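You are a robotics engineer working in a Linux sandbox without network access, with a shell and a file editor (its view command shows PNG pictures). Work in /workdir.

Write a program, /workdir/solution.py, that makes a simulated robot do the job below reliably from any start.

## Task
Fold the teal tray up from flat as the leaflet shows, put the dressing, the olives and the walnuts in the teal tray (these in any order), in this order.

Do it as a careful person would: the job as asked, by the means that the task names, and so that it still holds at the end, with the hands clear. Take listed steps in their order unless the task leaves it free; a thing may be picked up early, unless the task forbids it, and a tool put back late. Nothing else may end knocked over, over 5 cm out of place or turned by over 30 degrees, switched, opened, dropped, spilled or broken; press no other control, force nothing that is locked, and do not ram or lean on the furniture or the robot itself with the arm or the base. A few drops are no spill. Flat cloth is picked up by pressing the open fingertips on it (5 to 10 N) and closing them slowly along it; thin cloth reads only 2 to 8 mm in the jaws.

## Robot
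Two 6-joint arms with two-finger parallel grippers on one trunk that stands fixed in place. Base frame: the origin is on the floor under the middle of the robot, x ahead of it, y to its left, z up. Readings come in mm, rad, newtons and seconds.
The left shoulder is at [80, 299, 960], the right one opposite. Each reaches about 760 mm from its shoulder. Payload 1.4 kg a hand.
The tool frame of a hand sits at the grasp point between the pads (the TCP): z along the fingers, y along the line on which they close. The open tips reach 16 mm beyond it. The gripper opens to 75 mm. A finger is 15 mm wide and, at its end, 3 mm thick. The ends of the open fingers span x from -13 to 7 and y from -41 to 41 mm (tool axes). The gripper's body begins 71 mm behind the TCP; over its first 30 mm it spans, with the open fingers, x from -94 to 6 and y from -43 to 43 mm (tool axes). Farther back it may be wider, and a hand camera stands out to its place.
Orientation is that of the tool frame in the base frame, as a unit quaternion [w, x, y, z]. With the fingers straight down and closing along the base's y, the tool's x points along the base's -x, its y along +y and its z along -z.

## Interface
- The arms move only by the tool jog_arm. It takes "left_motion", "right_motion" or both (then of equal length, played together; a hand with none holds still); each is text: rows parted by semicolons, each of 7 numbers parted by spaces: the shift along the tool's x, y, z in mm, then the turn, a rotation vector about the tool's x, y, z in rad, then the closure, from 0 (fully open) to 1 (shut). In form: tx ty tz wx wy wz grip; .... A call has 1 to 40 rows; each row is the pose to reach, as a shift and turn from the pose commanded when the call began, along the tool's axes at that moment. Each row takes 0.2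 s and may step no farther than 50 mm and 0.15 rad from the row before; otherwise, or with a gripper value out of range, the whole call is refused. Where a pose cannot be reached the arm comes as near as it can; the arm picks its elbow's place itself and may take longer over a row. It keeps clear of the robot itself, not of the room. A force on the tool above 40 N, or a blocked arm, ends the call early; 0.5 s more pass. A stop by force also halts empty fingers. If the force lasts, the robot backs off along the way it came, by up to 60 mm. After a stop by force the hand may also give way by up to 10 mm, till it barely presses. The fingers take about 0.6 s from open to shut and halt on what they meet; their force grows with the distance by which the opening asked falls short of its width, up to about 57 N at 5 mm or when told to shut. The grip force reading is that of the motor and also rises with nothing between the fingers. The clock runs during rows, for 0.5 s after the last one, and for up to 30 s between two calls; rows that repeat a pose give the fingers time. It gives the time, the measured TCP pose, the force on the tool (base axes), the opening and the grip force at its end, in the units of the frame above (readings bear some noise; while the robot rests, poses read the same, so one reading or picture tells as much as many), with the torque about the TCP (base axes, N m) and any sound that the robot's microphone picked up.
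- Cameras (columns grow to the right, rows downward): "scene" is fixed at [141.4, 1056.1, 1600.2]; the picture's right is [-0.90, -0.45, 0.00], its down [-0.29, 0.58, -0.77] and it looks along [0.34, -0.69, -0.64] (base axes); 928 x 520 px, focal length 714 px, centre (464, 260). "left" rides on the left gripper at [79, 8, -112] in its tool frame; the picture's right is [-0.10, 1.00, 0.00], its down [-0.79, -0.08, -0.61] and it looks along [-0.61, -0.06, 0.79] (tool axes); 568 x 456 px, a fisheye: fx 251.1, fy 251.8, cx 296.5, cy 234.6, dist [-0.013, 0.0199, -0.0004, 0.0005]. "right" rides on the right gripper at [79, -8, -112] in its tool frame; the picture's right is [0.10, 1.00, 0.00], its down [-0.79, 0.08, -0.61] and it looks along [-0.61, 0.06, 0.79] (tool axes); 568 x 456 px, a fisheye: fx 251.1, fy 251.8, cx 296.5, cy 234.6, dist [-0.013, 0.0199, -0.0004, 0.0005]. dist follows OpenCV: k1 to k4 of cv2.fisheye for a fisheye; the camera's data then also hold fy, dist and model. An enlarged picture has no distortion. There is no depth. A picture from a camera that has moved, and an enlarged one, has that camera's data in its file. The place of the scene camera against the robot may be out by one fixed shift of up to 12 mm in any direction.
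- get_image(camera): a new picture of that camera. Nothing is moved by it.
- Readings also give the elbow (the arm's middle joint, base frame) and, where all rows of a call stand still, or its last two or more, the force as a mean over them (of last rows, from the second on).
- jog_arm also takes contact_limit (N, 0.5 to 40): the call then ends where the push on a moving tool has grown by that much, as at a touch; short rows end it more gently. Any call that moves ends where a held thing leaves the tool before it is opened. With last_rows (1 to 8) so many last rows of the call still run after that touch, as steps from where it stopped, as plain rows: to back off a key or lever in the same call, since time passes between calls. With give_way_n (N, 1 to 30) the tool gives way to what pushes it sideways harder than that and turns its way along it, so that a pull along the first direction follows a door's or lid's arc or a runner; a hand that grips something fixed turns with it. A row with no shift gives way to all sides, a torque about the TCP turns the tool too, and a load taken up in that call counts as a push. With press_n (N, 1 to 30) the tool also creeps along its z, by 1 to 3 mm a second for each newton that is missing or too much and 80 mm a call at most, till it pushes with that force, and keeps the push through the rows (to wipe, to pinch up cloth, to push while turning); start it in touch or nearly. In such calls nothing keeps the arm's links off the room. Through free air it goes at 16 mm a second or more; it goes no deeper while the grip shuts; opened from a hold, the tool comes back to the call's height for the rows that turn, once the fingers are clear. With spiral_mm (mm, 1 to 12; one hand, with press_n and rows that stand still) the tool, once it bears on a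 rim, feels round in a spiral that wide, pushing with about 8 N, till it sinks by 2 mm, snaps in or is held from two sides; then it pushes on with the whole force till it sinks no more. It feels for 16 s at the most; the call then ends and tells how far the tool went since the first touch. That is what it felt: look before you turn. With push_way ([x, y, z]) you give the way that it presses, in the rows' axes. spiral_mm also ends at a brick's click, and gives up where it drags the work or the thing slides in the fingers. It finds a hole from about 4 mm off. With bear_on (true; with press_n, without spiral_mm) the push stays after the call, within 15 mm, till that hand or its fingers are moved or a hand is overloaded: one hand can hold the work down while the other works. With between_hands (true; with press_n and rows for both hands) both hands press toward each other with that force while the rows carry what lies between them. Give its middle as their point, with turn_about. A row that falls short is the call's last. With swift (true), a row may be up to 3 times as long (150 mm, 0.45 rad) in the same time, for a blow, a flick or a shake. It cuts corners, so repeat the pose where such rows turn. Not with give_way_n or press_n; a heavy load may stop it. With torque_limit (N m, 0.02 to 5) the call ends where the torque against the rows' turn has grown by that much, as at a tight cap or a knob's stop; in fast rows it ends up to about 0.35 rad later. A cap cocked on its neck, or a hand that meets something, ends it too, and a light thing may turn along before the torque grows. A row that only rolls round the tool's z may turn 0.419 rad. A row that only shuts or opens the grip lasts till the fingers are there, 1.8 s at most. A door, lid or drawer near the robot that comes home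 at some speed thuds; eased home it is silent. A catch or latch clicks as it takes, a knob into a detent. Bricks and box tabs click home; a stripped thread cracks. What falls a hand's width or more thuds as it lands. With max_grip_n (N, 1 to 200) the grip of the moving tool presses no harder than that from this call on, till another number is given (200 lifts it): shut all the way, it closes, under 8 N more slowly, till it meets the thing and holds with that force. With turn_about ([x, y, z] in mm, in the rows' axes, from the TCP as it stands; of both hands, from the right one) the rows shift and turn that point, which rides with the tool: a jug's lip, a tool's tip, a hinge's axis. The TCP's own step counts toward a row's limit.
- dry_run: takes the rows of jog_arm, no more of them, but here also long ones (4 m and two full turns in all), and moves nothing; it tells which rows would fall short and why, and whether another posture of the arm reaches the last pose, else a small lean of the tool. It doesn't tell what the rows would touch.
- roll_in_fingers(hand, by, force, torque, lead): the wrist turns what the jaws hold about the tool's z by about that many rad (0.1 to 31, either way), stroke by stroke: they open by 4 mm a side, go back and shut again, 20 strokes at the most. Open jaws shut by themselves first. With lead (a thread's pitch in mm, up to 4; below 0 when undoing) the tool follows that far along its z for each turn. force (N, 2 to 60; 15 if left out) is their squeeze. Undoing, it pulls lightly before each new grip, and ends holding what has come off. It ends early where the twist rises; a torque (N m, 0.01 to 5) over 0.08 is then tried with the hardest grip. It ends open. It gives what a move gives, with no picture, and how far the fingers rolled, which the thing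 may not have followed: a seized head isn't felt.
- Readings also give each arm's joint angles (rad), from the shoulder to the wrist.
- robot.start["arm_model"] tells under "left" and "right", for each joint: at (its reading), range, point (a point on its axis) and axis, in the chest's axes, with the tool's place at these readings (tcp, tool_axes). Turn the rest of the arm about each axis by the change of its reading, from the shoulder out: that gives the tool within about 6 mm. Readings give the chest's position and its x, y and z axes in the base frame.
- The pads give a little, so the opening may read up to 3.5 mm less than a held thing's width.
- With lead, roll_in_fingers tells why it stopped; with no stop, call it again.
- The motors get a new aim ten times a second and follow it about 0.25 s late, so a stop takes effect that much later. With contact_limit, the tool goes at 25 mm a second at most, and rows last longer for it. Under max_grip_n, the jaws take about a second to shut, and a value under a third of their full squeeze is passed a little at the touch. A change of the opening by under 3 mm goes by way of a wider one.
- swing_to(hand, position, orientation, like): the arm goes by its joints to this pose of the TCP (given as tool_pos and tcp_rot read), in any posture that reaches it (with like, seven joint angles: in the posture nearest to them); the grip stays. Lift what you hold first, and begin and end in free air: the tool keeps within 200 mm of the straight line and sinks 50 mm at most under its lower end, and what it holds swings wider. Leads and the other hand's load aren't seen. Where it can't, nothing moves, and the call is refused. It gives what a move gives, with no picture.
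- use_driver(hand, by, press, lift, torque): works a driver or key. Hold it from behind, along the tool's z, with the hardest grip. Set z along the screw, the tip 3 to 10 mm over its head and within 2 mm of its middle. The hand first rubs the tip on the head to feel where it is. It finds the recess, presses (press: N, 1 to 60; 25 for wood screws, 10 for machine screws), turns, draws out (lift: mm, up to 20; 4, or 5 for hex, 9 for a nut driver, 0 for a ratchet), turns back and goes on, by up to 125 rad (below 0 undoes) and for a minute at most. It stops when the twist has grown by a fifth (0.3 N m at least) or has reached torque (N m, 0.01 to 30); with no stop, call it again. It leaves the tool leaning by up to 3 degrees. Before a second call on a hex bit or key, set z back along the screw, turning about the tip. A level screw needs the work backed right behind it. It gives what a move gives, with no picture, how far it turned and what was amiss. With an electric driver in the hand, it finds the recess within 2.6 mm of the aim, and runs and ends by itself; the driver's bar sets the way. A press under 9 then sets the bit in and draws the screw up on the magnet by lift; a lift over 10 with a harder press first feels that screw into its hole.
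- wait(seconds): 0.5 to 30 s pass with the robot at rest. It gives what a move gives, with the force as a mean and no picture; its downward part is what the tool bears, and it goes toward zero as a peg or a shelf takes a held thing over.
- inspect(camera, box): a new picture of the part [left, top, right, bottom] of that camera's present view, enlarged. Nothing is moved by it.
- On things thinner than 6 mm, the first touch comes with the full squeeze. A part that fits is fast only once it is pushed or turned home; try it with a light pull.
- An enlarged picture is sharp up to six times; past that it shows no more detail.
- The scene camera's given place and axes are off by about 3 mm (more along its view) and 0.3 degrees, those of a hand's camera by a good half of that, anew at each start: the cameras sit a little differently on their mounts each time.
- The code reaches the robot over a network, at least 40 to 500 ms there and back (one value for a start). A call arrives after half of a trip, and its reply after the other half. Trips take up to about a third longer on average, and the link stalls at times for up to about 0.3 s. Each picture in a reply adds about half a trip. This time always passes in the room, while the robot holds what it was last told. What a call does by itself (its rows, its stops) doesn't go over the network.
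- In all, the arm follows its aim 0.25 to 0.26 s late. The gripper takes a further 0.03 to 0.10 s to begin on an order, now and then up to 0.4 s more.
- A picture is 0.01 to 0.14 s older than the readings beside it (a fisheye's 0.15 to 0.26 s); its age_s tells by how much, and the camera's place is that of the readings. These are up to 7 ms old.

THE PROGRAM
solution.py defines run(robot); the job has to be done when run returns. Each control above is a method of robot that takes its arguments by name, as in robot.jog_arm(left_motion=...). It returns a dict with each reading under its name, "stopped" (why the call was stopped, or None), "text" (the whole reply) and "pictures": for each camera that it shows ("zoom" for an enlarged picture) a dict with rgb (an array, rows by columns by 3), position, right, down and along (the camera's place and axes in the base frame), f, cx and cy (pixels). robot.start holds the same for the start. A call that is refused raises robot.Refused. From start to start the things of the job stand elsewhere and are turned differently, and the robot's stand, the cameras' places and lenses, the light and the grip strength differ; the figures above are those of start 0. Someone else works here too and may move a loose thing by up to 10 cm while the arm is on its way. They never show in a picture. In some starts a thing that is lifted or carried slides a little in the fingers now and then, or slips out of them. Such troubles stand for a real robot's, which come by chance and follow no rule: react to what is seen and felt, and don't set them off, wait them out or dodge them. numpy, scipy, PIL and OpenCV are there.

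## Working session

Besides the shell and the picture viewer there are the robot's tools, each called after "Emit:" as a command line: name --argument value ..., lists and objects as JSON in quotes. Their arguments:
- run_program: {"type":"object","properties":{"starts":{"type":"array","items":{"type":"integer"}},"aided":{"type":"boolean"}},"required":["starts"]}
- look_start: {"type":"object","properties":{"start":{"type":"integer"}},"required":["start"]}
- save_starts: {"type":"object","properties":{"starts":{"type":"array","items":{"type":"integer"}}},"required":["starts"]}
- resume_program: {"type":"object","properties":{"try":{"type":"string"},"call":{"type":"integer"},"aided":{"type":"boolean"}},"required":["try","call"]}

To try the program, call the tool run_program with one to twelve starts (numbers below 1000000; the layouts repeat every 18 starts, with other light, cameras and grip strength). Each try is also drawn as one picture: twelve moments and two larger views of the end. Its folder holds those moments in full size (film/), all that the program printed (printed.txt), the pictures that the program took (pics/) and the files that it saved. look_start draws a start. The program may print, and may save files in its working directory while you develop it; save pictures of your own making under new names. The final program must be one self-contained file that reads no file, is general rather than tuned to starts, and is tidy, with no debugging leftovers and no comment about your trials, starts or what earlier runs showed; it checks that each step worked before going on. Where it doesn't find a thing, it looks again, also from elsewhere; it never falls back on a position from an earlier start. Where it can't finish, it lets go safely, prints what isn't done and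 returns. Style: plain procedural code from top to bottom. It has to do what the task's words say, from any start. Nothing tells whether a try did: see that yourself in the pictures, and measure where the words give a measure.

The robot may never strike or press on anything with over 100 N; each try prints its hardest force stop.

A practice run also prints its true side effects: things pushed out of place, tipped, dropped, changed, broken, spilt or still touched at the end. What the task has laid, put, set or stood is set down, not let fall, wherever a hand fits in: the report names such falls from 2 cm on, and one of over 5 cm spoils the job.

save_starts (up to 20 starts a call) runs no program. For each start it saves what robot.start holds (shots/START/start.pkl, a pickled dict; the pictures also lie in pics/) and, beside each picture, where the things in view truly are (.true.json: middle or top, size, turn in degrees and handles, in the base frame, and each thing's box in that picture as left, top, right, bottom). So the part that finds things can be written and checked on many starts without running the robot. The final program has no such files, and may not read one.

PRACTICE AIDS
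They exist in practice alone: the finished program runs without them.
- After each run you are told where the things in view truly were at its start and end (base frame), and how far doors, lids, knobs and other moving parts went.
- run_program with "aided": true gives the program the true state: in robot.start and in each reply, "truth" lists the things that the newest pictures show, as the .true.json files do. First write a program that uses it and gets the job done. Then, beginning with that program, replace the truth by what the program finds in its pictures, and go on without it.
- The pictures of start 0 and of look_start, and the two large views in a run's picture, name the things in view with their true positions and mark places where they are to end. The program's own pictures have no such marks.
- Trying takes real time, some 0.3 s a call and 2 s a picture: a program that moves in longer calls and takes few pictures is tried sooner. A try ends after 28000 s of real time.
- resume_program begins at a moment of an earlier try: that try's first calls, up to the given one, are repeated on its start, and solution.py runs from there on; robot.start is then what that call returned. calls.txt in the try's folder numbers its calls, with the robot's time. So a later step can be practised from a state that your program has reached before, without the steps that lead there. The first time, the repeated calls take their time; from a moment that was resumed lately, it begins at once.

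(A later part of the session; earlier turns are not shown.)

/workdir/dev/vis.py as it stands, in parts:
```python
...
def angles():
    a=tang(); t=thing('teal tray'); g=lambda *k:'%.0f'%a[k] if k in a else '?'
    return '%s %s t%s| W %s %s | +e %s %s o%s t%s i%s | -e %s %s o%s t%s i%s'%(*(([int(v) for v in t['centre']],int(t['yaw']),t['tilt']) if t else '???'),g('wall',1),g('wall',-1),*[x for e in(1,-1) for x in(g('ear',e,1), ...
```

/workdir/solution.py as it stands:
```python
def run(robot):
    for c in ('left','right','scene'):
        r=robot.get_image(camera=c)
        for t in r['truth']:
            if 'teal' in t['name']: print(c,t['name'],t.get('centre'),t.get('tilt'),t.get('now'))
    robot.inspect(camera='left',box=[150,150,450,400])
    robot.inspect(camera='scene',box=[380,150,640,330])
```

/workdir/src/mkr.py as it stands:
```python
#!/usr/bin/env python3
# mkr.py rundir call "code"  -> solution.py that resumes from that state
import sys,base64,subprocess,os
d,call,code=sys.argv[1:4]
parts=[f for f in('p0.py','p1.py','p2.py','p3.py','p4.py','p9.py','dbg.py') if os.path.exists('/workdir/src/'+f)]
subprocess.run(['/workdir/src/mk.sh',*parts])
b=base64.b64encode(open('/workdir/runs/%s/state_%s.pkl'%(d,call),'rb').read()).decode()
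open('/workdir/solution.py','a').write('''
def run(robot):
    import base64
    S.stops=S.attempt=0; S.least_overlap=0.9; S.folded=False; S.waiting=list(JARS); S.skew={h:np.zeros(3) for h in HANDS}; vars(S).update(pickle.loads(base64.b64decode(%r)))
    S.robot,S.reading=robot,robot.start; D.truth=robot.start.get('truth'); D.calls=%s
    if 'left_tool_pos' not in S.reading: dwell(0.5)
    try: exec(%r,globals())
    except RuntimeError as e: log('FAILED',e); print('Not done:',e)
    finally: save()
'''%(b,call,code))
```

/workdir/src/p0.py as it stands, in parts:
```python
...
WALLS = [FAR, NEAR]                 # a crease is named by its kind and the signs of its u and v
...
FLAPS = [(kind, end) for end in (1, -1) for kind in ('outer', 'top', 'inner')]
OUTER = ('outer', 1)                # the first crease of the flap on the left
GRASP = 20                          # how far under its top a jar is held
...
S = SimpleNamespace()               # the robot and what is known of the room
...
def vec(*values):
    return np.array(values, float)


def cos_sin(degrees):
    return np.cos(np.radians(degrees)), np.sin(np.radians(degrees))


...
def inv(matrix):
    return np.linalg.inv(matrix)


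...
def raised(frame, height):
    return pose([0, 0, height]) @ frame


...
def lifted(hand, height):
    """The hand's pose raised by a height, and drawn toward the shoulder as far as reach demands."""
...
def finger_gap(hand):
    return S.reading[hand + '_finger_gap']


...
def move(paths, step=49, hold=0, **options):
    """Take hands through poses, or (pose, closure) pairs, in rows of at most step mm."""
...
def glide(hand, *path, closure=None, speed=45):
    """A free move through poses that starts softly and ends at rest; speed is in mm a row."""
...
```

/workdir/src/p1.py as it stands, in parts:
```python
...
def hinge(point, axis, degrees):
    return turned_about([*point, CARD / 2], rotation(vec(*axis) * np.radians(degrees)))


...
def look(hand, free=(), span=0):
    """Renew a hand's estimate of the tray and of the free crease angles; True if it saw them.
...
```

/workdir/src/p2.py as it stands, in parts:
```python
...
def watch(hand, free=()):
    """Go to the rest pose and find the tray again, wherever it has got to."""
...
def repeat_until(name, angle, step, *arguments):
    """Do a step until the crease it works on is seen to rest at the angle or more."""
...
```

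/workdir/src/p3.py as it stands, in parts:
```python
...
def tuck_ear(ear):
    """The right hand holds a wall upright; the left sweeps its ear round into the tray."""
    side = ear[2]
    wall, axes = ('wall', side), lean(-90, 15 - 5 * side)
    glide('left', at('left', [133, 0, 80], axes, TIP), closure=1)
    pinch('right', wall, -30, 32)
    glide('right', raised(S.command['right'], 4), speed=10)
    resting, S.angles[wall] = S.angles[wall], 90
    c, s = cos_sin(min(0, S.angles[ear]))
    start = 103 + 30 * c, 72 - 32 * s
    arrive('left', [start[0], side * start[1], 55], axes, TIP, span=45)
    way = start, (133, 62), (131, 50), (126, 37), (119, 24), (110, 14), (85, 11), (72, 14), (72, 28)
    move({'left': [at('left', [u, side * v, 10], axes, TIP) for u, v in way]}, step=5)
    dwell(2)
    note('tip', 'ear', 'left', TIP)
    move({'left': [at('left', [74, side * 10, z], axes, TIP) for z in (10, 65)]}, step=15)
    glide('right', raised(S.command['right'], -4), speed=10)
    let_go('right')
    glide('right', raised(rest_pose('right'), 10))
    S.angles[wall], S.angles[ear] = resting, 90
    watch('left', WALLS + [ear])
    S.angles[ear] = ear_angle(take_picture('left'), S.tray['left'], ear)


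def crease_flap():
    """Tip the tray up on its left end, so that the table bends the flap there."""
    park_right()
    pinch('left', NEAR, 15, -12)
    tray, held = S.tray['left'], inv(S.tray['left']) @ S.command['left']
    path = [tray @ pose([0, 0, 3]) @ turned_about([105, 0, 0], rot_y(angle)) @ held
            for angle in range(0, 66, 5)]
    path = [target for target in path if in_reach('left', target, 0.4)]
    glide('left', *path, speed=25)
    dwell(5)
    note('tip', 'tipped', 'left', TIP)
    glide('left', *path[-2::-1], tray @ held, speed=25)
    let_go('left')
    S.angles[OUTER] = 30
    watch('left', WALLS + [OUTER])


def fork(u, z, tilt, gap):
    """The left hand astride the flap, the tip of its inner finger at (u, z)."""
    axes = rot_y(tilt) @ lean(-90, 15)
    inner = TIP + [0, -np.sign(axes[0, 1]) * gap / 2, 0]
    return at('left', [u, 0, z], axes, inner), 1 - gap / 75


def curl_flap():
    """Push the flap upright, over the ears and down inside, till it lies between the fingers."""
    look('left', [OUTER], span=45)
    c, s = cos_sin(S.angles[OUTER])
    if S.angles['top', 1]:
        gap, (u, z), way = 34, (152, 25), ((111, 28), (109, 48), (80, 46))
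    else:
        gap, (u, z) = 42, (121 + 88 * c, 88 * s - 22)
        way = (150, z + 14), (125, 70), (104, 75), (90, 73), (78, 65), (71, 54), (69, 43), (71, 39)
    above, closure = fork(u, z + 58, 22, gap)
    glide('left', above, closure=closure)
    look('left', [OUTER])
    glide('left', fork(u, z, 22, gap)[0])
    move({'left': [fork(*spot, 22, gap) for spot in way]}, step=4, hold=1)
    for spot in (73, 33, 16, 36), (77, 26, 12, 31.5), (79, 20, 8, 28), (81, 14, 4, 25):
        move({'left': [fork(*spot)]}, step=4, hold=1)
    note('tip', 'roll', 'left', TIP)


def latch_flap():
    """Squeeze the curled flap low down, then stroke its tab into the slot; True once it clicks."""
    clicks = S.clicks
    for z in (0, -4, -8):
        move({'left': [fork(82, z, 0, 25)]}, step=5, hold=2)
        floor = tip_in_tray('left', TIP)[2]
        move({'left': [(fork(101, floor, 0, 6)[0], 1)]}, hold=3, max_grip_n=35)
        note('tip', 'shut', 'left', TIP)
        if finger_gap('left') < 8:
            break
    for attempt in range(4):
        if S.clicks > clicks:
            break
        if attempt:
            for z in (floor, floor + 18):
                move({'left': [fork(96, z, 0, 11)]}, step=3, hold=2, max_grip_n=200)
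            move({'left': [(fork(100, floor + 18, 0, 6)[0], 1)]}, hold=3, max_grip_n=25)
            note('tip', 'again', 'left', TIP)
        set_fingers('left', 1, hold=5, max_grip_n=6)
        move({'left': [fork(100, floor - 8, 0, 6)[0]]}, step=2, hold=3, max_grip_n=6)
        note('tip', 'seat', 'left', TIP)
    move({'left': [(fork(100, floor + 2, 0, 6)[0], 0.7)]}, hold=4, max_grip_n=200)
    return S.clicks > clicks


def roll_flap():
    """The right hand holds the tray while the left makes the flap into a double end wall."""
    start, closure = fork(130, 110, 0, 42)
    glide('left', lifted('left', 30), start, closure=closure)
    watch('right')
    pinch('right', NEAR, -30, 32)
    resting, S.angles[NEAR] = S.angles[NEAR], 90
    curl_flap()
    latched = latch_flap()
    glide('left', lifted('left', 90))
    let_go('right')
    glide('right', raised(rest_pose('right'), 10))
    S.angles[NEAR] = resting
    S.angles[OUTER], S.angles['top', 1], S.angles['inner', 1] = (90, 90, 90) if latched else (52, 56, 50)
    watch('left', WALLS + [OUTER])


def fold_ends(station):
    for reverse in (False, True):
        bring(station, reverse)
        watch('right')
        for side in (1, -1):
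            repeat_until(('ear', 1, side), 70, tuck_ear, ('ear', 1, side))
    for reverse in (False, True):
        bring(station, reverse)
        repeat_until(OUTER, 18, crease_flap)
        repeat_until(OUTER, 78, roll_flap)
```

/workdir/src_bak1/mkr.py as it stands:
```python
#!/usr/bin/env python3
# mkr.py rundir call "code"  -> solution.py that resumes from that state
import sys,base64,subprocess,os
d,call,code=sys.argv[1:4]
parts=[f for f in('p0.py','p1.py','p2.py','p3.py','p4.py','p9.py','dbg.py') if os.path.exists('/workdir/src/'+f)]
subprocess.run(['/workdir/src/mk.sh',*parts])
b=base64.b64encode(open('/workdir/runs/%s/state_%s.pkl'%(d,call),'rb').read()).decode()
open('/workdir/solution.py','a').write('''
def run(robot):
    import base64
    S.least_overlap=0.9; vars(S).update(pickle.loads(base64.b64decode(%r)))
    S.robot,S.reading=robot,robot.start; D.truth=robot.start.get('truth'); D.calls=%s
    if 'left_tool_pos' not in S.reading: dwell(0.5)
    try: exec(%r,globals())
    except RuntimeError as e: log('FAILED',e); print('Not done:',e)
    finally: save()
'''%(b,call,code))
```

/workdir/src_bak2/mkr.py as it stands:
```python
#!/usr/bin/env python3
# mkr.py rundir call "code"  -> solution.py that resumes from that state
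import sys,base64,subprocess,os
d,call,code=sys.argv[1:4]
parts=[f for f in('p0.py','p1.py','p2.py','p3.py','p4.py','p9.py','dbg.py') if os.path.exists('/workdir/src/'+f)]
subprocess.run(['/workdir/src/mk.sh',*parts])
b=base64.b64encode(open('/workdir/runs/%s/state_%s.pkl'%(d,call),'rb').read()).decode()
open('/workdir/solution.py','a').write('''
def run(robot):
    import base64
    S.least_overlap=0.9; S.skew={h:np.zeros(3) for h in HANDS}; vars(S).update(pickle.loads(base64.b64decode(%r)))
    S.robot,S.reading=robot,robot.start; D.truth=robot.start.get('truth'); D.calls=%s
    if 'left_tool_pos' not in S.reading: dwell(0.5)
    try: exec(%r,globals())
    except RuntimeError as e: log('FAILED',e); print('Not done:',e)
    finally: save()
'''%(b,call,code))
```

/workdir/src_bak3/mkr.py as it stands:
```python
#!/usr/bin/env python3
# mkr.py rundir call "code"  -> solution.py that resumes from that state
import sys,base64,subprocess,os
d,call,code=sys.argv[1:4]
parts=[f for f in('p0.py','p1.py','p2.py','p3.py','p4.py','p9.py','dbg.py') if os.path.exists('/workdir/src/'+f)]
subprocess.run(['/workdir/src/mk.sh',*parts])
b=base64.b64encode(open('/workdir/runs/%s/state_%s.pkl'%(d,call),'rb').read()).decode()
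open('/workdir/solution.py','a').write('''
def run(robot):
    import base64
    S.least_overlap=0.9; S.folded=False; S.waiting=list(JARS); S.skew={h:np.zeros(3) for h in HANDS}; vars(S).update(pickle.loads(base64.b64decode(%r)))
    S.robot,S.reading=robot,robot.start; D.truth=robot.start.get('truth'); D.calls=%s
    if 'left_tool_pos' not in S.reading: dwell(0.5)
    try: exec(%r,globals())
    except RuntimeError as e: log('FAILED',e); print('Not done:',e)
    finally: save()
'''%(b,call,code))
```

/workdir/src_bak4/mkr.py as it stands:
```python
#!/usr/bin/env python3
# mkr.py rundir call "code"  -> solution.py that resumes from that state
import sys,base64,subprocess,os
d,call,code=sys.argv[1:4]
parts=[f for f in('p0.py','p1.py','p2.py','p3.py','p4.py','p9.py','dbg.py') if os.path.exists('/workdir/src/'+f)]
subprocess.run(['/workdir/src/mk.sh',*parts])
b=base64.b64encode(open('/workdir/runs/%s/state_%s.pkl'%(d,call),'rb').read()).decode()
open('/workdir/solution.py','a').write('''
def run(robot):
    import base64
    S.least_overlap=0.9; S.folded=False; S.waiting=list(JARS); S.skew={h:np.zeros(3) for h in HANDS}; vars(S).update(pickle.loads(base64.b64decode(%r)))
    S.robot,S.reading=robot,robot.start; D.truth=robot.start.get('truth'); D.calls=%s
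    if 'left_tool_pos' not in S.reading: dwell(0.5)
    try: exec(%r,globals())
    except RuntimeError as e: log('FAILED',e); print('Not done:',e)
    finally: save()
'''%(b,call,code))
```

View /tmp/m.png

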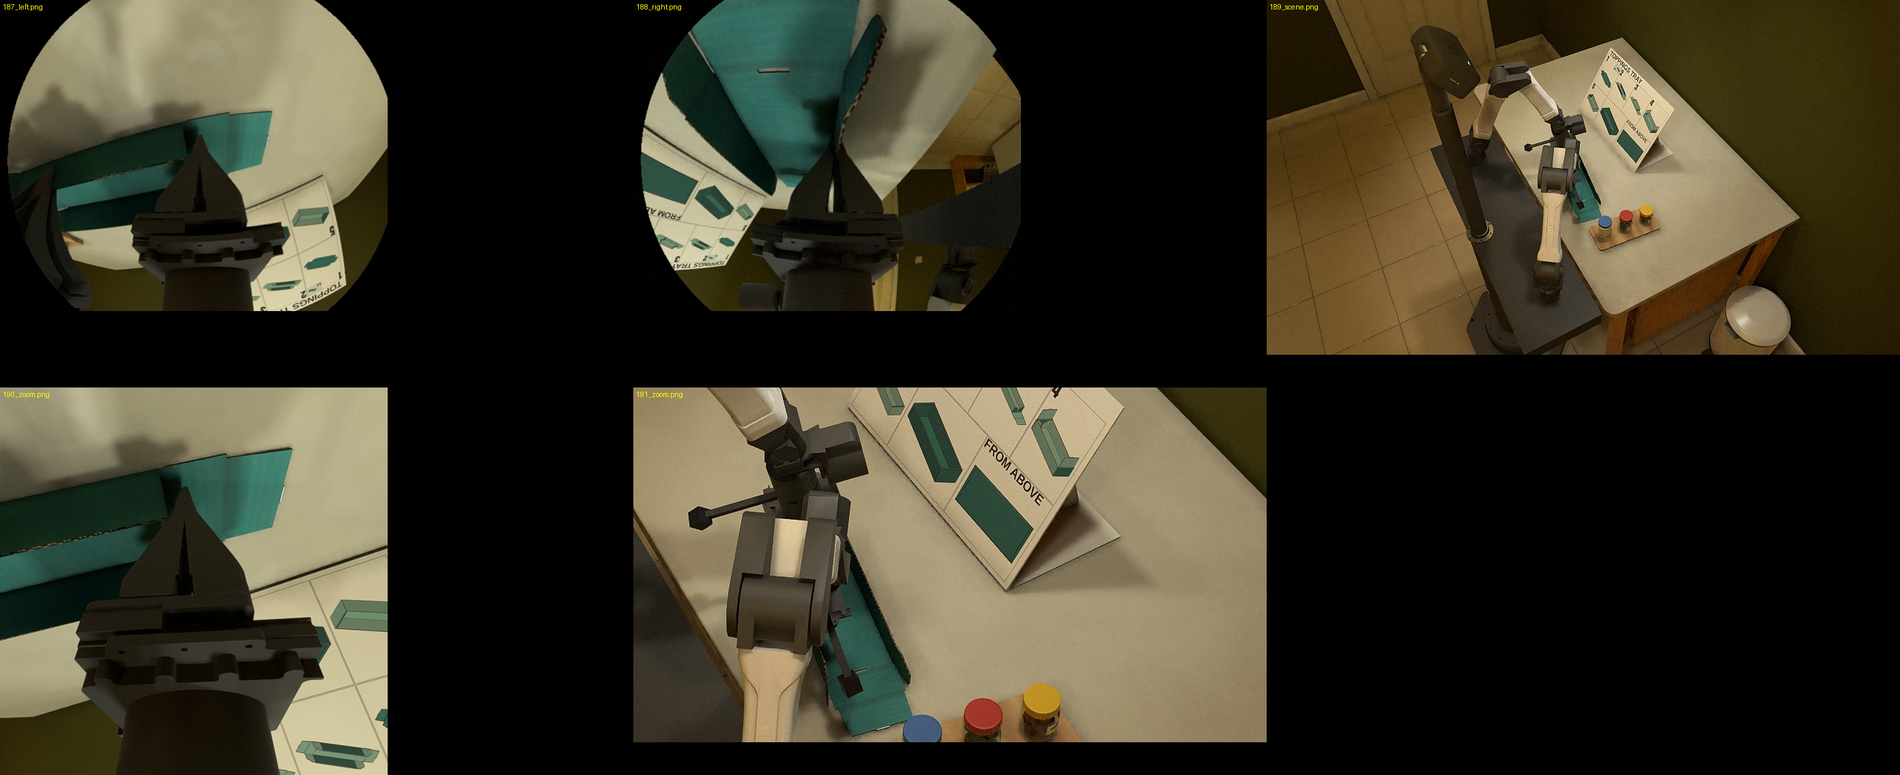

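```bash
cd /workdir; cp -r src src_bak5; cd src; cat > /tmp/e.py <<'E'
def sub(f,a,b):
    s=open(f).read(); assert s.count(a)==1,(f,a,s.count(a)); open(f,'w').write(s.replace(a,b))
sub('p3.py','''    """The right hand holds a wall upright; the left sweeps its ear round into the tray."""''',
'''    """The right hand holds a wall just short of upright, so that its ear clears the floor;
    the left sweeps the ear round into the tray."""''')
sub('p3.py','''    glide('right', raised(S.command['right'], 4), speed=10)
    resting, S.angles[wall] = S.angles[wall], 90
''','''    upright, back = S.command['right'], hinge((0, 46 * side), (side, 0, 0), -4 - min(S.attempt, 3))
    glide('right', raised(S.tray['right'] @ back @ inv(S.tray['right']) @ upright, 4), speed=10)
    resting, S.angles[wall] = S.angles[wall], 87
''')
sub('p3.py','''    glide('right', raised(S.command['right'], -4), speed=10)
''','''    glide('right', upright, speed=10)
''')
sub('p3.py','''    look('left', [OUTER], span=45)
    c, s = cos_sin(S.angles[OUTER])
    if S.angles['top', 1]:
        gap, (u, z), way = 34, (152, 25), ((111, 28), (109, 48), (80, 46))
    else:
        gap, (u, z) = 42, (121 + 88 * c, 88 * s - 22)
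        way = (150, z + 14), (125, 70), (104, 75), (90, 73), (78, 65), (71, 54), (69, 43), (71, 39)
    above, closure = fork(u, z + 58, 22, gap)
    glide('left', above, closure=closure)
    look('left', [OUTER])
    glide('left', fork(u, z, 22, gap)[0])
''','''    bend = S.angles['top', 1] + S.angles[INNER]
    knee = vec(105, 0) + 44 * vec(*cos_sin(S.angles[OUTER]))
    if bend > 60:
        gap, (u, z), way = 34, knee + (20, -10), ((111, 28), (109, 48), (80, 46))
    else:
        gap, (u, z) = 42, knee + 44 * vec(*cos_sin(S.angles[OUTER] + bend)) + (16, -22)
        way = (150, max(z + 14, 22)), (125, 70), (104, 75), (90, 73), (78, 65), (71, 54), (69, 43), (71, 39)
    z = max(z, 5)
    narrowed = min(gap, 2.7 * (z - 2))          # keeps the outer finger off the table
    above, closure = fork(u, z + 58, 22, narrowed)
    glide('left', above, closure=closure)
    look('left', [OUTER])
    glide('left', fork(u, z, 22, narrowed)[0])
''')
sub('p3.py','''        if finger_gap('left') < 8:
            break
    for attempt in range(4):
        if S.clicks > clicks:
            break
''','''        if finger_gap('left') < 8:
            break
    doubled = finger_gap('left') > 3.5
    for attempt in range(4):
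        if S.clicks > clicks or not doubled:
            break
''')
sub('p3.py','''    move({'left': [(fork(100, floor + 2, 0, 6)[0], 0.7)]}, hold=4, max_grip_n=200)
    return S.clicks > clicks
''','''    move({'left': [(fork(100, floor + 2, 0, 6)[0], 0.7)]}, hold=4, max_grip_n=200)
    if doubled:
        S.angles[OUTER], S.angles['top', 1], S.angles[INNER] = (90, 90, 90) if S.clicks > clicks else (52, 56, 50)
    return S.clicks > clicks
''')
sub('p3.py','''    curl_flap()
    latched = latch_flap()
    glide('left', lifted('left', 90))
''','''    look('left', [OUTER], span=45)
    latched = False
    if S.angles[OUTER] >= 16:
        curl_flap()
        latched = latch_flap()
        glide('left', lifted('left', 90))
''')
sub('p3.py','''    S.angles[OUTER], S.angles['top', 1], S.angles['inner', 1] = (90, 90, 90) if latched else (52, 56, 50)
    watch('left', WALLS + [OUTER])
''','''    watch('left', WALLS + [OUTER] + [INNER] * (not latched))


def close_end():
    if S.angles[OUTER] < 18 + 3 * (S.attempt % 2 == 0 and S.attempt > 0):
        crease_flap()
    else:
        roll_flap()
''')
sub('p3.py','''        repeat_until(OUTER, 18, crease_flap)
        repeat_until(OUTER, 78, roll_flap)
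''','''        repeat_until(OUTER, 78, close_end)
''')
sub('p3.py',"side), 70, tuck_ear","side), 80, tuck_ear")
sub('p0.py',"OUTER = ('outer', 1)                # the first crease of the flap on the left","OUTER, INNER = ('outer', 1), ('inner', 1)                   # the first and last crease of the left flap")
sub('p3.py',"    if S.angles[OUTER] < 18 + 3 * (S.attempt % 2 == 0 and S.attempt > 0):","    if S.angles[OUTER] < 18:")
E
python3 /tmp/e.py; grep -n "inner" p*.py; sed -n '/^def roll_flap/,$p' p3.py
```

```text
p0.py:28:FLAPS = [(kind, end) for end in (1, -1) for kind in ('outer', 'top', 'inner')]
p0.py:29:OUTER, INNER = ('outer', 1), ('inner', 1)                   # the first and last crease of the left flap
p1.py:13:            ('inner', [(152.1, 44), (192.8, 41), (192.8, -41), (152.1, -44)])]
p1.py:129:    inner, outer = i - margin, i + margin
p1.py:130:    rise = red[:, outer] - red[:, inner]
p1.py:131:    is_edge = (teal[:, inner] & teal[:, inner - 1] & ~teal[:, outer] & ~teal[:, outer + 1]
p1.py:132:               & (rise > np.minimum(0.45 * red[:, inner] + 6, 55))
p1.py:133:               & (green[:, outer] > 0.8 * green[:, inner]))
p3.py:108:    """The left hand astride the flap, the tip of its inner finger at (u, z)."""
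p3.py:110:    inner = TIP + [0, -np.sign(axes[0, 1]) * gap / 2, 0]
p3.py:111:    return at('left', [u, 0, z], axes, inner), 1 - gap / 75
def roll_flap():
    """The right hand holds the tray while the left makes the flap into a double end wall."""
    start, closure = fork(130, 110, 0, 42)
    glide('left', lifted('left', 30), start, closure=closure)
    watch('right')
    pinch('right', NEAR, -30, 32)
    resting, S.angles[NEAR] = S.angles[NEAR], 90
    look('left', [OUTER], span=45)
    latched = False
    if S.angles[OUTER] >= 16:
        curl_flap()
        latched = latch_flap()
        glide('left', lifted('left', 90))
    let_go('right')
    glide('right', raised(rest_pose('right'), 10))
    S.angles[NEAR] = resting
    watch('left', WALLS + [OUTER] + [INNER] * (not latched))


def close_end():
    if S.angles[OUTER] < 18:
        crease_flap()
    else:
        roll_flap()


def fold_ends(station):
    for reverse in (False, True):
        bring(station, reverse)
        watch('right')
        for side in (1, -1):
            repeat_until(('ear', 1, side), 80, tuck_ear, ('ear', 1, side))
    for reverse in (False, True):
        bring(station, reverse)
        repeat_until(OUTER, 78, close_end)
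```

```bash
cd /workdir/src; cat > /tmp/e.py <<'E'
def sub(f,a,b):
    s=open(f).read(); assert s.count(a)==1,(f,a,s.count(a)); open(f,'w').write(s.replace(a,b))
sub('p3.py','''    look('left', [OUTER], span=45)
    latched = False
    if S.angles[OUTER] >= 16:
        curl_flap()
        latched = latch_flap()
        glide('left', lifted('left', 90))
''','''    look('left', [OUTER], span=45)
    curl_flap()
    latched = latch_flap()
    glide('left', lifted('left', 90))
''')
E
python3 /tmp/e.py; python3 mkr.py 089_start202 133 "
S.tray['right']=S.tray['left']
S.closure={'left':1,'right':1}
look('right',span=45); look('left',span=45)
_p=pinch
def pinch(*a): pass
VERBOSE=True
tuck_ear(('ear',1,1))
note('step','x',('ear',1,1))
"; sed -i 's/D.calls=133/D.calls=145/' ../solution.py
```

```text
(no output)
```

Emit:
resume_program --try "089_start202" --call 145 --aided true

```text
start 202: the program ran to its end; ended at 288 s after 20 calls; force stops 0; side effects: none; picture: runs/092_start202/film.png
truly, at the start (base frame, mm): teal tray middle [437.0, 168.0, 741.0], turned 117.0 degrees; dressing middle [339.0, -148.0, 796.0], turned 33.0 degrees; teal tray inside top [434.0, 166.0, 742.0], turned 117.0 degrees; olives middle [419.0, -155.0, 790.0], turned 41.0 degrees; walnuts middle [499.0, -162.0, 783.0], turned 49.0 degrees; teal tray back wall middle [377.0, 138.0, 741.0], turned to -0.0 degrees (shut 90.0, open 0.0); teal tray right back ear middle [324.0, 248.0, 741.0], turned to 0.0 degrees (shut 90.0, open 0.0); teal tray right outer wall middle [381.0, 281.0, 741.0], turned to 0.0 degrees (shut 90.0, open 0.0); teal tray right wall top middle [370.0, 302.0, 741.0], turned to -0.0 degrees (shut 90.0, open 0.0); teal tray front wall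 middle [497.0, 198.0, 741.0], turned to -0.0 degrees (shut 90.0, open 0.0); teal tray left back ear middle [434.0, 29.0, 741.0], turned to 0.0 degrees (shut 90.0, open 0.0); teal tray right inner wall middle [360.0, 323.0, 741.0], turned to -0.0 degrees (shut 90.0, open 0.0); teal tray right front ear middle [441.0, 307.0, 741.0], turned to 0.0 degrees (shut 90.0, open 0.0); teal tray left outer wall middle [494.0, 54.0, 741.0], turned to 0.0 degrees (shut 90.0, open 0.0); teal tray left wall top middle [505.0, 33.0, 741.0], turned to -0.0 degrees (shut 90.0, open 0.0); teal tray left front ear middle [551.0, 87.0, 741.0], turned to 0.0 degrees (shut 90.0, open 0.0)
truly, at the end (base frame, mm): teal tray middle [365.0, 141.0, 741.0], turned 81.0 degrees; dressing middle [339.0, -148.0, 796.0], turned 33.0 degrees; teal tray inside top [361.0, 141.0, 742.0], turned 81.0 degrees; olives middle [419.0, -155.0, 790.0], turned 41.0 degrees; walnuts middle [499.0, -162.0, 783.0], turned 49.0 degrees; teal tray right back ear middle [353.0, 244.0, 761.0], turned to 98.1 degrees (shut 90.0, open 0.0); teal tray back wall middle [319.0, 148.0, 762.0], turned to 89.3 degrees (shut 90.0, open 0.0); teal tray right front ear middle [432.0, 254.0, 760.0], turned to -8.4 degrees (shut 90.0, open 0.0); teal tray right outer wall middle [384.0, 266.0, 741.0], turned to 0.1 degrees (shut 90.0, open 0.0); teal tray left front ear middle [396.0, 12.0, 760.0], turned to -8.4 degrees (shut 90.0, open 0.0); teal tray left back ear middle [297.0, 28.0, 760.0], turned to -13.9 degrees (shut 90.0, open 0.0); teal tray front wall middle [412.0, 134.0, 762.0], turned to 86.9 degrees (shut 90.0, open 0.0); teal tray left outer wall middle [346.0, 15.0, 741.0], turned to 0.4 degrees (shut 90.0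, open 0.0); teal tray right wall top middle [387.0, 289.0, 741.0], turned to 0.7 degrees (shut 90.0, open 0.0); teal tray left wall top middle [343.0, -8.0, 741.0], turned to 1.0 degrees (shut 90.0, open 0.0); teal tray right inner wall middle [391.0, 312.0, 741.0], turned to -0.0 degrees (shut 90.0, open 0.0)
truly, parts that move: teal tray back wall turns from 90 (shut) to 0 (open) degrees: -0 at the start, -0 to 90 on the way, 89.3 at the end; teal tray right back ear turns from 90 (shut) to 0 (open) degrees: 0 at the start, -13.9 to 172 on the way, 98.1 at the end; teal tray right outer wall turns from 90 (shut) to 0 (open) degrees: 0 at the start, 0 to 0.1 on the way, 0.1 at the end; teal tray right wall top turns from 90 (shut) to 0 (open) degrees: -0 at the start, -0 to 0.7 on the way, 0.7 at the end; teal tray front wall turns from 90 (shut) to 0 (open) degrees: -0 at the start, -0 to 87 on the way, 86.9 at the end; teal tray left back ear turns from 90 (shut) to 0 (open) degrees: 0 at the start, -13.9 to 0 on the way, -13.9 at the end; teal tray right inner wall turns from 90 (shut) to 0 (open) degrees: -0 at the start, -0 to -0 on the way, -0 at the end; teal tray right front ear turns from 90 (shut) to 0 (open) degrees: 0 at the start, -8.5 to 0 on the way, -8.4 at the end
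```

```bash
cd /workdir; cat runs/092_start202/log.txt | cut -c1-220; cd src; python3 mkr.py 089_start202 376 "
watch('left', WALLS + [OUTER, INNER])
note('step','x',OUTER)
repeat_until(OUTER, 78, close_end)
"
```

```text
146 252s    look r 110 0.98  d9 [-39.  48.  11.] [-1.  1.] 
147 252s    look l 210 0.96  d18 [129.   3.  79.] [-0. -3.] 
151 259s    look l 199 0.95  d9 [141.  86.  54.] [-2. -4.] 
153 261s    look l 191 0.95  d1 [133.  87.  54.] [-1. -4.] 
156 272s    ear l [72. 23.  9.] c [72. 28. 10.] F [ 0. -1. -1.] g 0.0 (363 140 y82 t0) W 87 86 |-8 172 o0 t1 i-0 |-8 -14 o0 t1 i-0
164 287s    look l 151 0.97  d16 [62. 10. 86.] [-1. -4.] w-=88/87 w+=89/89 e++=79/98
165 287s STEP ('ear', 1, 1) est W 88 89 |-8 95 o0 t0 i0 |-8 -14 o0 t0 i0 TRUE (365 141 y81 t0) W 87 89 |-8 98 o0 t1 i-0 |-8 -14 o0 t1 i-0
```

Emit:
resume_program --try "089_start202" --call 376 --aided true

```text
start 202: the program ran to its end; ended at 993 s after 120 calls; force stops 2, the hardest at 45 N; side effects: none; picture: runs/093_start202/film.png
truly, at the start (base frame, mm): teal tray middle [437.0, 168.0, 741.0], turned 117.0 degrees; dressing middle [339.0, -148.0, 796.0], turned 33.0 degrees; teal tray inside top [434.0, 166.0, 742.0], turned 117.0 degrees; olives middle [419.0, -155.0, 790.0], turned 41.0 degrees; walnuts middle [499.0, -162.0, 783.0], turned 49.0 degrees; teal tray back wall middle [377.0, 138.0, 741.0], turned to -0.0 degrees (shut 90.0, open 0.0); teal tray right back ear middle [324.0, 248.0, 741.0], turned to 0.0 degrees (shut 90.0, open 0.0); teal tray right outer wall middle [381.0, 281.0, 741.0], turned to 0.0 degrees (shut 90.0, open 0.0); teal tray right wall top middle [370.0, 302.0, 741.0], turned to -0.0 degrees (shut 90.0, open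 0.0); teal tray front wall middle [497.0, 198.0, 741.0], turned to -0.0 degrees (shut 90.0, open 0.0); teal tray left back ear middle [434.0, 29.0, 741.0], turned to 0.0 degrees (shut 90.0, open 0.0); teal tray right inner wall middle [360.0, 323.0, 741.0], turned to -0.0 degrees (shut 90.0, open 0.0); teal tray right front ear middle [441.0, 307.0, 741.0], turned to 0.0 degrees (shut 90.0, open 0.0); teal tray left outer wall middle [494.0, 54.0, 741.0], turned to 0.0 degrees (shut 90.0, open 0.0); teal tray left wall top middle [505.0, 33.0, 741.0], turned to -0.0 degrees (shut 90.0, open 0.0); teal tray left front ear middle [551.0, 87.0, 741.0], turned to 0.0 degrees (shut 90.0, open 0.0)
truly, at the end (base frame, mm): teal tray middle [358.0, 147.0, 741.0], turned -102.0 degrees; dressing middle [339.0, -148.0, 796.0], turned 33.0 degrees; teal tray inside top [362.0, 147.0, 742.0], turned -102.0 degrees; olives middle [419.0, -155.0, 790.0], turned 41.0 degrees; walnuts middle [499.0, -162.0, 783.0], turned 49.0 degrees; teal tray left inner wall middle [386.0, 277.0, 779.0], turned to 27.3 degrees (shut 90.0, open 0.0); teal tray left back ear middle [407.0, 244.0, 761.0], turned to 86.6 degrees (shut 90.0, open 0.0); teal tray left front ear middle [353.0, 259.0, 761.0], turned to 75.6 degrees (shut 90.0, open 0.0); teal tray left outer wall middle [385.0, 270.0, 749.0], turned to 22.9 degrees (shut 90.0, open 0.0); teal tray left wall top middle [389.0, 288.0, 760.0], turned to 74.8 degrees (shut 90.0, open 0.0); teal tray back wall middle [404.0, 138.0, 762.0], turned to 88.8 degrees (shut 90.0, open 0.0); teal tray front wall middle [312.0, 157.0, 762.0], turned to 86.9 degrees (shut 90.0, open 0.0); teal tray right front ear middle [309.0, 51.0, 761.0],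 turned to 86.3 degrees (shut 90.0, open 0.0); teal tray right back ear middle [363.0, 35.0, 761.0], turned to 73.4 degrees (shut 90.0, open 0.0); teal tray right outer wall middle [331.0, 23.0, 741.0], turned to 0.1 degrees (shut 90.0, open 0.0); teal tray right wall top middle [326.0, 1.0, 741.0], turned to 0.4 degrees (shut 90.0, open 0.0)
truly, parts that move: teal tray back wall turns from 90 (shut) to 0 (open) degrees: -0 at the start, -0 to 92.5 on the way, 88.8 at the end; teal tray right back ear turns from 90 (shut) to 0 (open) degrees: 0 at the start, 0 to 98 on the way, 73.4 at the end; teal tray right outer wall turns from 90 (shut) to 0 (open) degrees: 0 at the start, -0.3 to 2.4 on the way, 0.1 at the end; teal tray right wall top turns from 90 (shut) to 0 (open) degrees: -0 at the start, -0 to 0.7 on the way, 0.4 at the end; teal tray front wall turns from 90 (shut) to 0 (open) degrees: -0 at the start, -0 to 92.5 on the way, 86.9 at the end; teal tray left back ear turns from 90 (shut) to 0 (open) degrees: 0 at the start, -13.9 to 155.8 on the way, 86.6 at the end; teal tray right inner wall turns from 90 (shut) to 0 (open) degrees: -0 at the start, -0 to -0 on the way, -0 at the end; teal tray right front ear turns from 90 (shut) to 0 (open) degrees: 0 at the start, -8.4 to 154.4 on the way, 86.3 at the end
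Not done: the outer did not stay bent
```

```bash
cd /workdir; cat runs/093_start202/log.txt | cut -c1-200 | head -70
```

```text
378 711s    look l 223 0.95  d1 [70.  0. 84.] [ 0. -1.] w-=91/89 w+=88/87 o+=8/9 i+=54/27
378 711s STEP ('outer', 1) est W 91 88 |85 75 o8 t56 i54 |75 85 o0 t0 i0 TRUE (367 136 y80 t0) W 89 87 |87 74 o9 t75 i27 |74 86 o-0 t? i-0
381 719s    look l 179 0.95  d6 [18. 54. 63.] [ 0. -1.] 
383 721s    look l 123 0.95  d3 [19. 46. 64.] [-1. -5.] 
385 725s    pinch l [15. 46. 14.] c [15. 47. 13.] F [-0.  1.  1.] g 1.2 
387 736s    tipped l [72. 44. 88.] c [71. 47. 87.] F [-1.  0.  1.] g 1.2 
392 748s    look l 200 0.96  d5 [73. -7. 88.] [-0. -5.] w-=91/89 w+=89/87 o+=13/23
392 748s STEP ('outer', 1) est W 91 89 |85 75 o13 t56 i54 |75 85 o0 t0 i0 TRUE (368 139 y80 t0) W 89 87 |87 76 o23 t75 i27 |74 86 o0 t? i-0
395 753s    look l 193 0.96  d7 [15. 51. 65.] [-0. -2.] 
397 755s    look l 132 0.95  d2 [20. 46. 64.] [-1. -4.] 
399 760s    pinch l [16. 46. 13.] c [15. 46. 13.] F [-1.  0.  1.] g 1.2 
401 771s    tipped l [65. 44. 84.] c [64. 46. 84.] F [-1.  2.  1.] g 1.2 
406 782s    look l 200 0.96  d7 [75. -8. 90.] [-0. -4.] w-=90/89 w+=88/87 o+=14/23
406 782s STEP ('outer', 1) est W 90 88 |85 75 o14 t56 i54 |75 85 o0 t0 i0 TRUE (366 140 y79 t0) W 89 87 |87 75 o23 t75 i27 |74 86 o0 t? i-0
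409 788s    look l 200 0.96  d7 [17. 55. 65.] [-0. -1.] 
411 790s    look l 133 0.95  d4 [19. 45. 64.] [-1. -4.] 
413 794s    pinch l [17. 46. 13.] c [15. 47. 13.] F [ 0. -0.  1.] g 1.2 
415 804s    tipped l [65. 45. 85.] c [64. 47. 84.] F [-1.  1. -0.] g 1.2 
420 816s    look l 200 0.96  d7 [76. -9. 90.] [-1. -4.] w-=90/89 w+=89/87 o+=14/23
420 816s STEP ('outer', 1) est W 90 89 |85 75 o14 t56 i54 |75 85 o0 t0 i0 TRUE (365 141 y79 t0) W 89 87 |87 76 o23 t75 i27 |73 86 o0 t? i-0
423 822s    look l 206 0.96  d8 [15. 54. 66.] [-0. -1.] 
425 824s    look l 135 0.95  d4 [20. 45. 63.] [-1. -4.] 
427 828s    pinch l [16. 47. 12.] c [15. 46. 13.] F [-1. -1. -0.] g 1.2 
429 839s    tipped l [65. 46. 84.] c [64. 46. 84.] F [-0.  1.  0.] g 1.2 
434 851s    look l 202 0.96  d8 [75. -7. 89.] [-1. -4.] w-=90/89 w+=88/87 o+=15/23
434 851s STEP ('outer', 1) est W 90 88 |85 75 o15 t56 i54 |75 85 o0 t0 i0 TRUE (364 142 y79 t0) W 89 87 |87 75 o23 t75 i27 |73 86 o0 t? i-0
437 856s    look l 186 0.96  d8 [16. 55. 66.] [ 0. -1.] 
439 858s    look l 137 0.95  d4 [20. 45. 63.] [-1. -4.] 
441 860s    look l 133 0.95  d1 [22. 47. 65.] [-1. -4.] 
443 864s    pinch l [15. 47. 13.] c [15. 47. 13.] F [0. 0. 2.] g 1.2 
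445 875s    tipped l [64. 45. 84.] c [64. 47. 84.] F [-1.  2.  1.] g 1.2 
450 887s    look l 199 0.96  d6 [72. -8. 90.] [-0. -4.] w-=90/89 w+=89/87 o+=15/23
450 887s STEP ('outer', 1) est W 90 89 |85 75 o15 t56 i54 |75 85 o0 t0 i0 TRUE (362 144 y78 t0) W 89 87 |87 76 o23 t75 i27 |73 86 o0 t? i-0
453 892s    look l 192 0.96  d7 [17. 55. 66.] [ 0. -1.] 
455 894s    look l 130 0.95  d4 [20. 45. 63.] [-1. -4.] 
457 898s    pinch l [16. 46. 13.] c [15. 47. 13.] F [ 0. -0.  1.] g 1.2 
459 909s    tipped l [64. 45. 85.] c [64. 47. 84.] F [-1. -0. -0.] g 1.2 
464 921s    look l 197 0.96  d7 [75. -7. 89.] [-1. -4.] w-=90/89 w+=88/87 o+=14/23
464 921s STEP ('outer', 1) est W 90 88 |85 75 o14 t56 i54 |75 85 o0 t0 i0 TRUE (362 144 y78 t0) W 89 87 |87 75 o23 t75 i27 |73 86 o0 t? i-0
467 926s    look l 188 0.96  d8 [16. 55. 65.] [ 0. -1.] 
469 928s    look l 138 0.95  d4 [19. 46. 63.] [-1. -4.] 
471 930s    look l 135 0.96  d1 [22. 46. 66.] [-1. -4.] 
473 934s    pinch l [15. 46. 13.] c [15. 47. 13.] F [-1. -2. -1.] g 1.2 
475 945s    tipped l [64. 45. 85.] c [64. 47. 84.] F [-1.  2. -0.] g 1.2 
480 957s    look l 204 0.96  d7 [75. -9. 90.] [-0. -4.] w-=90/89 w+=88/87 o+=15/23
480 957s STEP ('outer', 1) est W 90 88 |85 75 o15 t56 i54 |75 85 o0 t0 i0 TRUE (360 146 y78 t0) W 89 87 |87 75 o23 t75 i27 |73 86 o0 t? i-0
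483 962s    look l 198 0.95  d8 [16. 55. 67.] [ 0. -1.] 
485 964s    look l 137 0.95  d4 [19. 47. 63.] [-1. -3.] 
487 966s    look l 139 0.95  d1 [22. 45. 67.] [-1. -4.] 
489 970s    pinch l [16. 47. 13.] c [15. 47. 13.] F [-1. -1.  0.] g 1.2 
491 981s    tipped l [65. 46. 84.] c [64. 47. 84.] F [-1.  1.  1.] g 1.2 
496 993s    look l 202 0.96  d7 [75. -8. 88.] [-1. -4.] w-=90/89 w+=89/87 o+=14/23
496 993s STEP ('outer', 1) est W 90 89 |85 75 o14 t56 i54 |75 85 o0 t0 i0 TRUE (358 147 y78 t0) W 89 87 |87 76 o23 t75 i27 |73 86 o0 t? i-0
496 993s FAILED the outer did not stay bent
```

```bash
cd /workdir/src; cat > /tmp/e.py <<'E'
def sub(f,a,b):
    s=open(f).read(); assert s.count(a)==1,(f,a,s.count(a)); open(f,'w').write(s.replace(a,b))
sub('p3.py','''def crease_flap():
''','''def flap_creases():
    """The creases of the left flap to measure: a failed attempt may have bent the last one too."""
    return [OUTER, INNER] if S.attempt else [OUTER]


def crease_flap():
''')
sub('p3.py','''    S.angles[OUTER] = 30
    watch('left', WALLS + [OUTER])
''','''    S.angles[OUTER] = 30
    watch('left', WALLS + flap_creases())
''')
sub('p3.py',"    look('left', [OUTER])\n","    look('left', flap_creases())\n")
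sub('p3.py',"    look('left', [OUTER], span=45)\n","    look('left', flap_creases(), span=45)\n")
sub('p3.py','''    if S.angles[OUTER] < 18:
        crease_flap()
    else:
        roll_flap()
''','''    for _ in range(2):
        if S.angles[OUTER] < 18:
            crease_flap()
    roll_flap()
''')
E
python3 /tmp/e.py; python3 mkr.py 089_start202 376 "
watch('left', WALLS + [OUTER, INNER])
note('step','x',OUTER)
for S.attempt in (1,2,3):
    if S.angles[OUTER]<78: close_end(); note('step','x',OUTER)
"; cp ../solution.py /tmp/s376.py; python3 mkr.py 089_start202 332 "
S.angles['top',1]=0; S.angles[INNER]=0; S.angles[OUTER]=15
watch('left', WALLS + [OUTER, INNER])
note('step','x',OUTER)
for S.attempt in (1,2,3):
    if S.angles[OUTER]<78: close_end(); note('step','x',OUTER)
"
```

```text
(no output)
```

Emit:
resume_program --try "089_start202" --call 332 --aided true

```text
start 202: the program ran to its end; ended at 732 s after 58 calls; force stops 2, the hardest at 45 N; side effects: none; picture: runs/094_start202/film.png
truly, at the start (base frame, mm): teal tray middle [437.0, 168.0, 741.0], turned 117.0 degrees; dressing middle [339.0, -148.0, 796.0], turned 33.0 degrees; teal tray inside top [434.0, 166.0, 742.0], turned 117.0 degrees; olives middle [419.0, -155.0, 790.0], turned 41.0 degrees; walnuts middle [499.0, -162.0, 783.0], turned 49.0 degrees; teal tray back wall middle [377.0, 138.0, 741.0], turned to -0.0 degrees (shut 90.0, open 0.0); teal tray right back ear middle [324.0, 248.0, 741.0], turned to 0.0 degrees (shut 90.0, open 0.0); teal tray right outer wall middle [381.0, 281.0, 741.0], turned to 0.0 degrees (shut 90.0, open 0.0); teal tray right wall top middle [370.0, 302.0, 741.0], turned to -0.0 degrees (shut 90.0, open 0.0);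 teal tray front wall middle [497.0, 198.0, 741.0], turned to -0.0 degrees (shut 90.0, open 0.0); teal tray left back ear middle [434.0, 29.0, 741.0], turned to 0.0 degrees (shut 90.0, open 0.0); teal tray right inner wall middle [360.0, 323.0, 741.0], turned to -0.0 degrees (shut 90.0, open 0.0); teal tray right front ear middle [441.0, 307.0, 741.0], turned to 0.0 degrees (shut 90.0, open 0.0); teal tray left outer wall middle [494.0, 54.0, 741.0], turned to 0.0 degrees (shut 90.0, open 0.0); teal tray left wall top middle [505.0, 33.0, 741.0], turned to -0.0 degrees (shut 90.0, open 0.0); teal tray left front ear middle [551.0, 87.0, 741.0], turned to 0.0 degrees (shut 90.0, open 0.0)
truly, at the end (base frame, mm): teal tray middle [366.0, 137.0, 741.0], turned -101.0 degrees; dressing middle [339.0, -148.0, 796.0], turned 33.0 degrees; teal tray inside top [370.0, 137.0, 742.0], turned -101.0 degrees; olives middle [419.0, -155.0, 790.0], turned 41.0 degrees; walnuts middle [499.0, -162.0, 783.0], turned 49.0 degrees; teal tray front wall middle [319.0, 146.0, 762.0], turned to 86.9 degrees (shut 90.0, open 0.0); teal tray left front ear middle [357.0, 243.0, 761.0], turned to 93.9 degrees (shut 90.0, open 0.0); teal tray back wall middle [412.0, 129.0, 762.0], turned to 87.9 degrees (shut 90.0, open 0.0); teal tray left back ear middle [412.0, 233.0, 761.0], turned to 94.2 degrees (shut 90.0, open 0.0); teal tray right front ear middle [319.0, 40.0, 761.0], turned to 86.5 degrees (shut 90.0, open 0.0); teal tray left inner wall middle [389.0, 259.0, 746.0], turned to 53.2 degrees (shut 90.0, open 0.0); teal tray left outer wall middle [389.0, 262.0, 743.0], turned to 6.0 degrees (shut 90.0, open 0.0); teal tray left wall top middle [393.0, 281.0, 747.0], turned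 to 127.8 degrees (shut 90.0, open 0.0); teal tray right back ear middle [374.0, 25.0, 761.0], turned to 73.6 degrees (shut 90.0, open 0.0); teal tray right outer wall middle [342.0, 13.0, 741.0], turned to 0.4 degrees (shut 90.0, open 0.0); teal tray right wall top middle [338.0, -10.0, 741.0], turned to 0.5 degrees (shut 90.0, open 0.0)
truly, parts that move: teal tray back wall turns from 90 (shut) to 0 (open) degrees: -0 at the start, -0 to 90.7 on the way, 87.9 at the end; teal tray right back ear turns from 90 (shut) to 0 (open) degrees: 0 at the start, 0 to 98 on the way, 73.6 at the end; teal tray right outer wall turns from 90 (shut) to 0 (open) degrees: 0 at the start, 0 to 2.4 on the way, 0.4 at the end; teal tray right wall top turns from 90 (shut) to 0 (open) degrees: -0 at the start, -0 to 0.7 on the way, 0.5 at the end; teal tray front wall turns from 90 (shut) to 0 (open) degrees: -0 at the start, -0 to 92.5 on the way, 86.9 at the end; teal tray left back ear turns from 90 (shut) to 0 (open) degrees: 0 at the start, -13.9 to 155.8 on the way, 94.2 at the end; teal tray right inner wall turns from 90 (shut) to 0 (open) degrees: -0 at the start, -0 to -0 on the way, -0 at the end; teal tray right front ear turns from 90 (shut) to 0 (open) degrees: 0 at the start, -8.4 to 154.4 on the way, 86.5 at the end
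Not done: a wall of the tray could not be taken hold of
```

```bash
cd /workdir; cp /tmp/s376.py solution.py; cat runs/094_start202/log.txt | cut -c1-200 | head -70
```

```text
334 624s    look l 171 0.97  d1 [70. -1. 88.] [ 1. -2.] w-=90/89 w+=88/87 o+=10/9 i+=0/26
334 624s STEP ('outer', 1) est W 90 88 |85 75 o10 t0 i0 |75 85 o0 t0 i0 TRUE (364 138 y81 t0) W 89 87 |87 74 o9 t14 i26 |74 86 o0 t? i-0
337 632s    look l 146 0.97  d5 [19. 54. 62.] [ 0. -1.] 
339 634s    look l 92 0.97  d4 [18. 46. 64.] [-1. -5.] 
341 636s    look l 88 0.97  d1 [22. 46. 65.] [-0. -6.] 
343 640s    pinch l [15. 48. 14.] c [15. 47. 13.] F [-1. -0.  0.] g 1.2 
345 651s    tipped l [72. 45. 88.] c [71. 47. 87.] F [-1.  0.  1.] g 1.2 
350 663s    look l 180 0.93  d7 [ 72. -10.  91.] [-0. -6.] w-=90/89 w+=88/87 o+=22/22 i+=104/26
354 673s    look r 165 0.96  d3 [-68.  -3.  88.] [-0.  1.] 
356 676s    look r 145 0.96  d2 [-35.  45.  61.] [-0.  1.] 
358 680s    pinch r [-30.  48.  12.] c [-30.  47.  13.] F [1. 0. 0.] g 1.2 
359 680s    look l 168 0.88 BAD d38 [119.   1. 112.] [ 1. -1.] o+=25/12 i+=90/26
361 682s    look l 180 0.96  d11 [174.  -1.  64.] [ 1. -1.] o+=13/12 i+=45/26
367 697s    roll l [93.  0. 13.] c [93.  0. 13.] F [0. 2. 2.] g 25.5 
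369 700s    shut l [106.   1.   6.] c [104.  -0.   5.] F [1. 0. 8.] g 1.2 
377 714s    look l 167 0.88 BAD d15 [71. 14. 84.] [-1. -2.] w-=89/88 w+=87/87 o+=7/6 i+=45/53
379 716s    look l 182 0.97  d16 [ 70.  15. 154.] [-1. -2.] w-=89/88 w+=87/87 o+=10/6 i+=45/53
379 716s STEP ('outer', 1) est W 89 87 |85 75 o10 t0 i45 |75 85 o0 t0 i0 TRUE (366 137 y79 t0) W 88 87 |94 94 o6 t128 i53 |74 86 o0 t0 i-0
382 724s    look l 136 0.92  d5 [19. 55. 63.] [ 1. -1.] 
384 726s    look l 97 0.91  d5 [17. 46. 63.] [-1. -5.] 
386 728s    look l 99 0.89 BAD d1 [22. 46. 66.] [ 1. -6.] 
388 730s    look l 98 0.90 BAD d1 [22. 47. 66.] [ 1. -6.] 
390 731s    look l 100 0.89 BAD d1 [22. 47. 66.] [ 1. -6.] 
390 731s FAILED a wall of the tray could not be taken hold of
```

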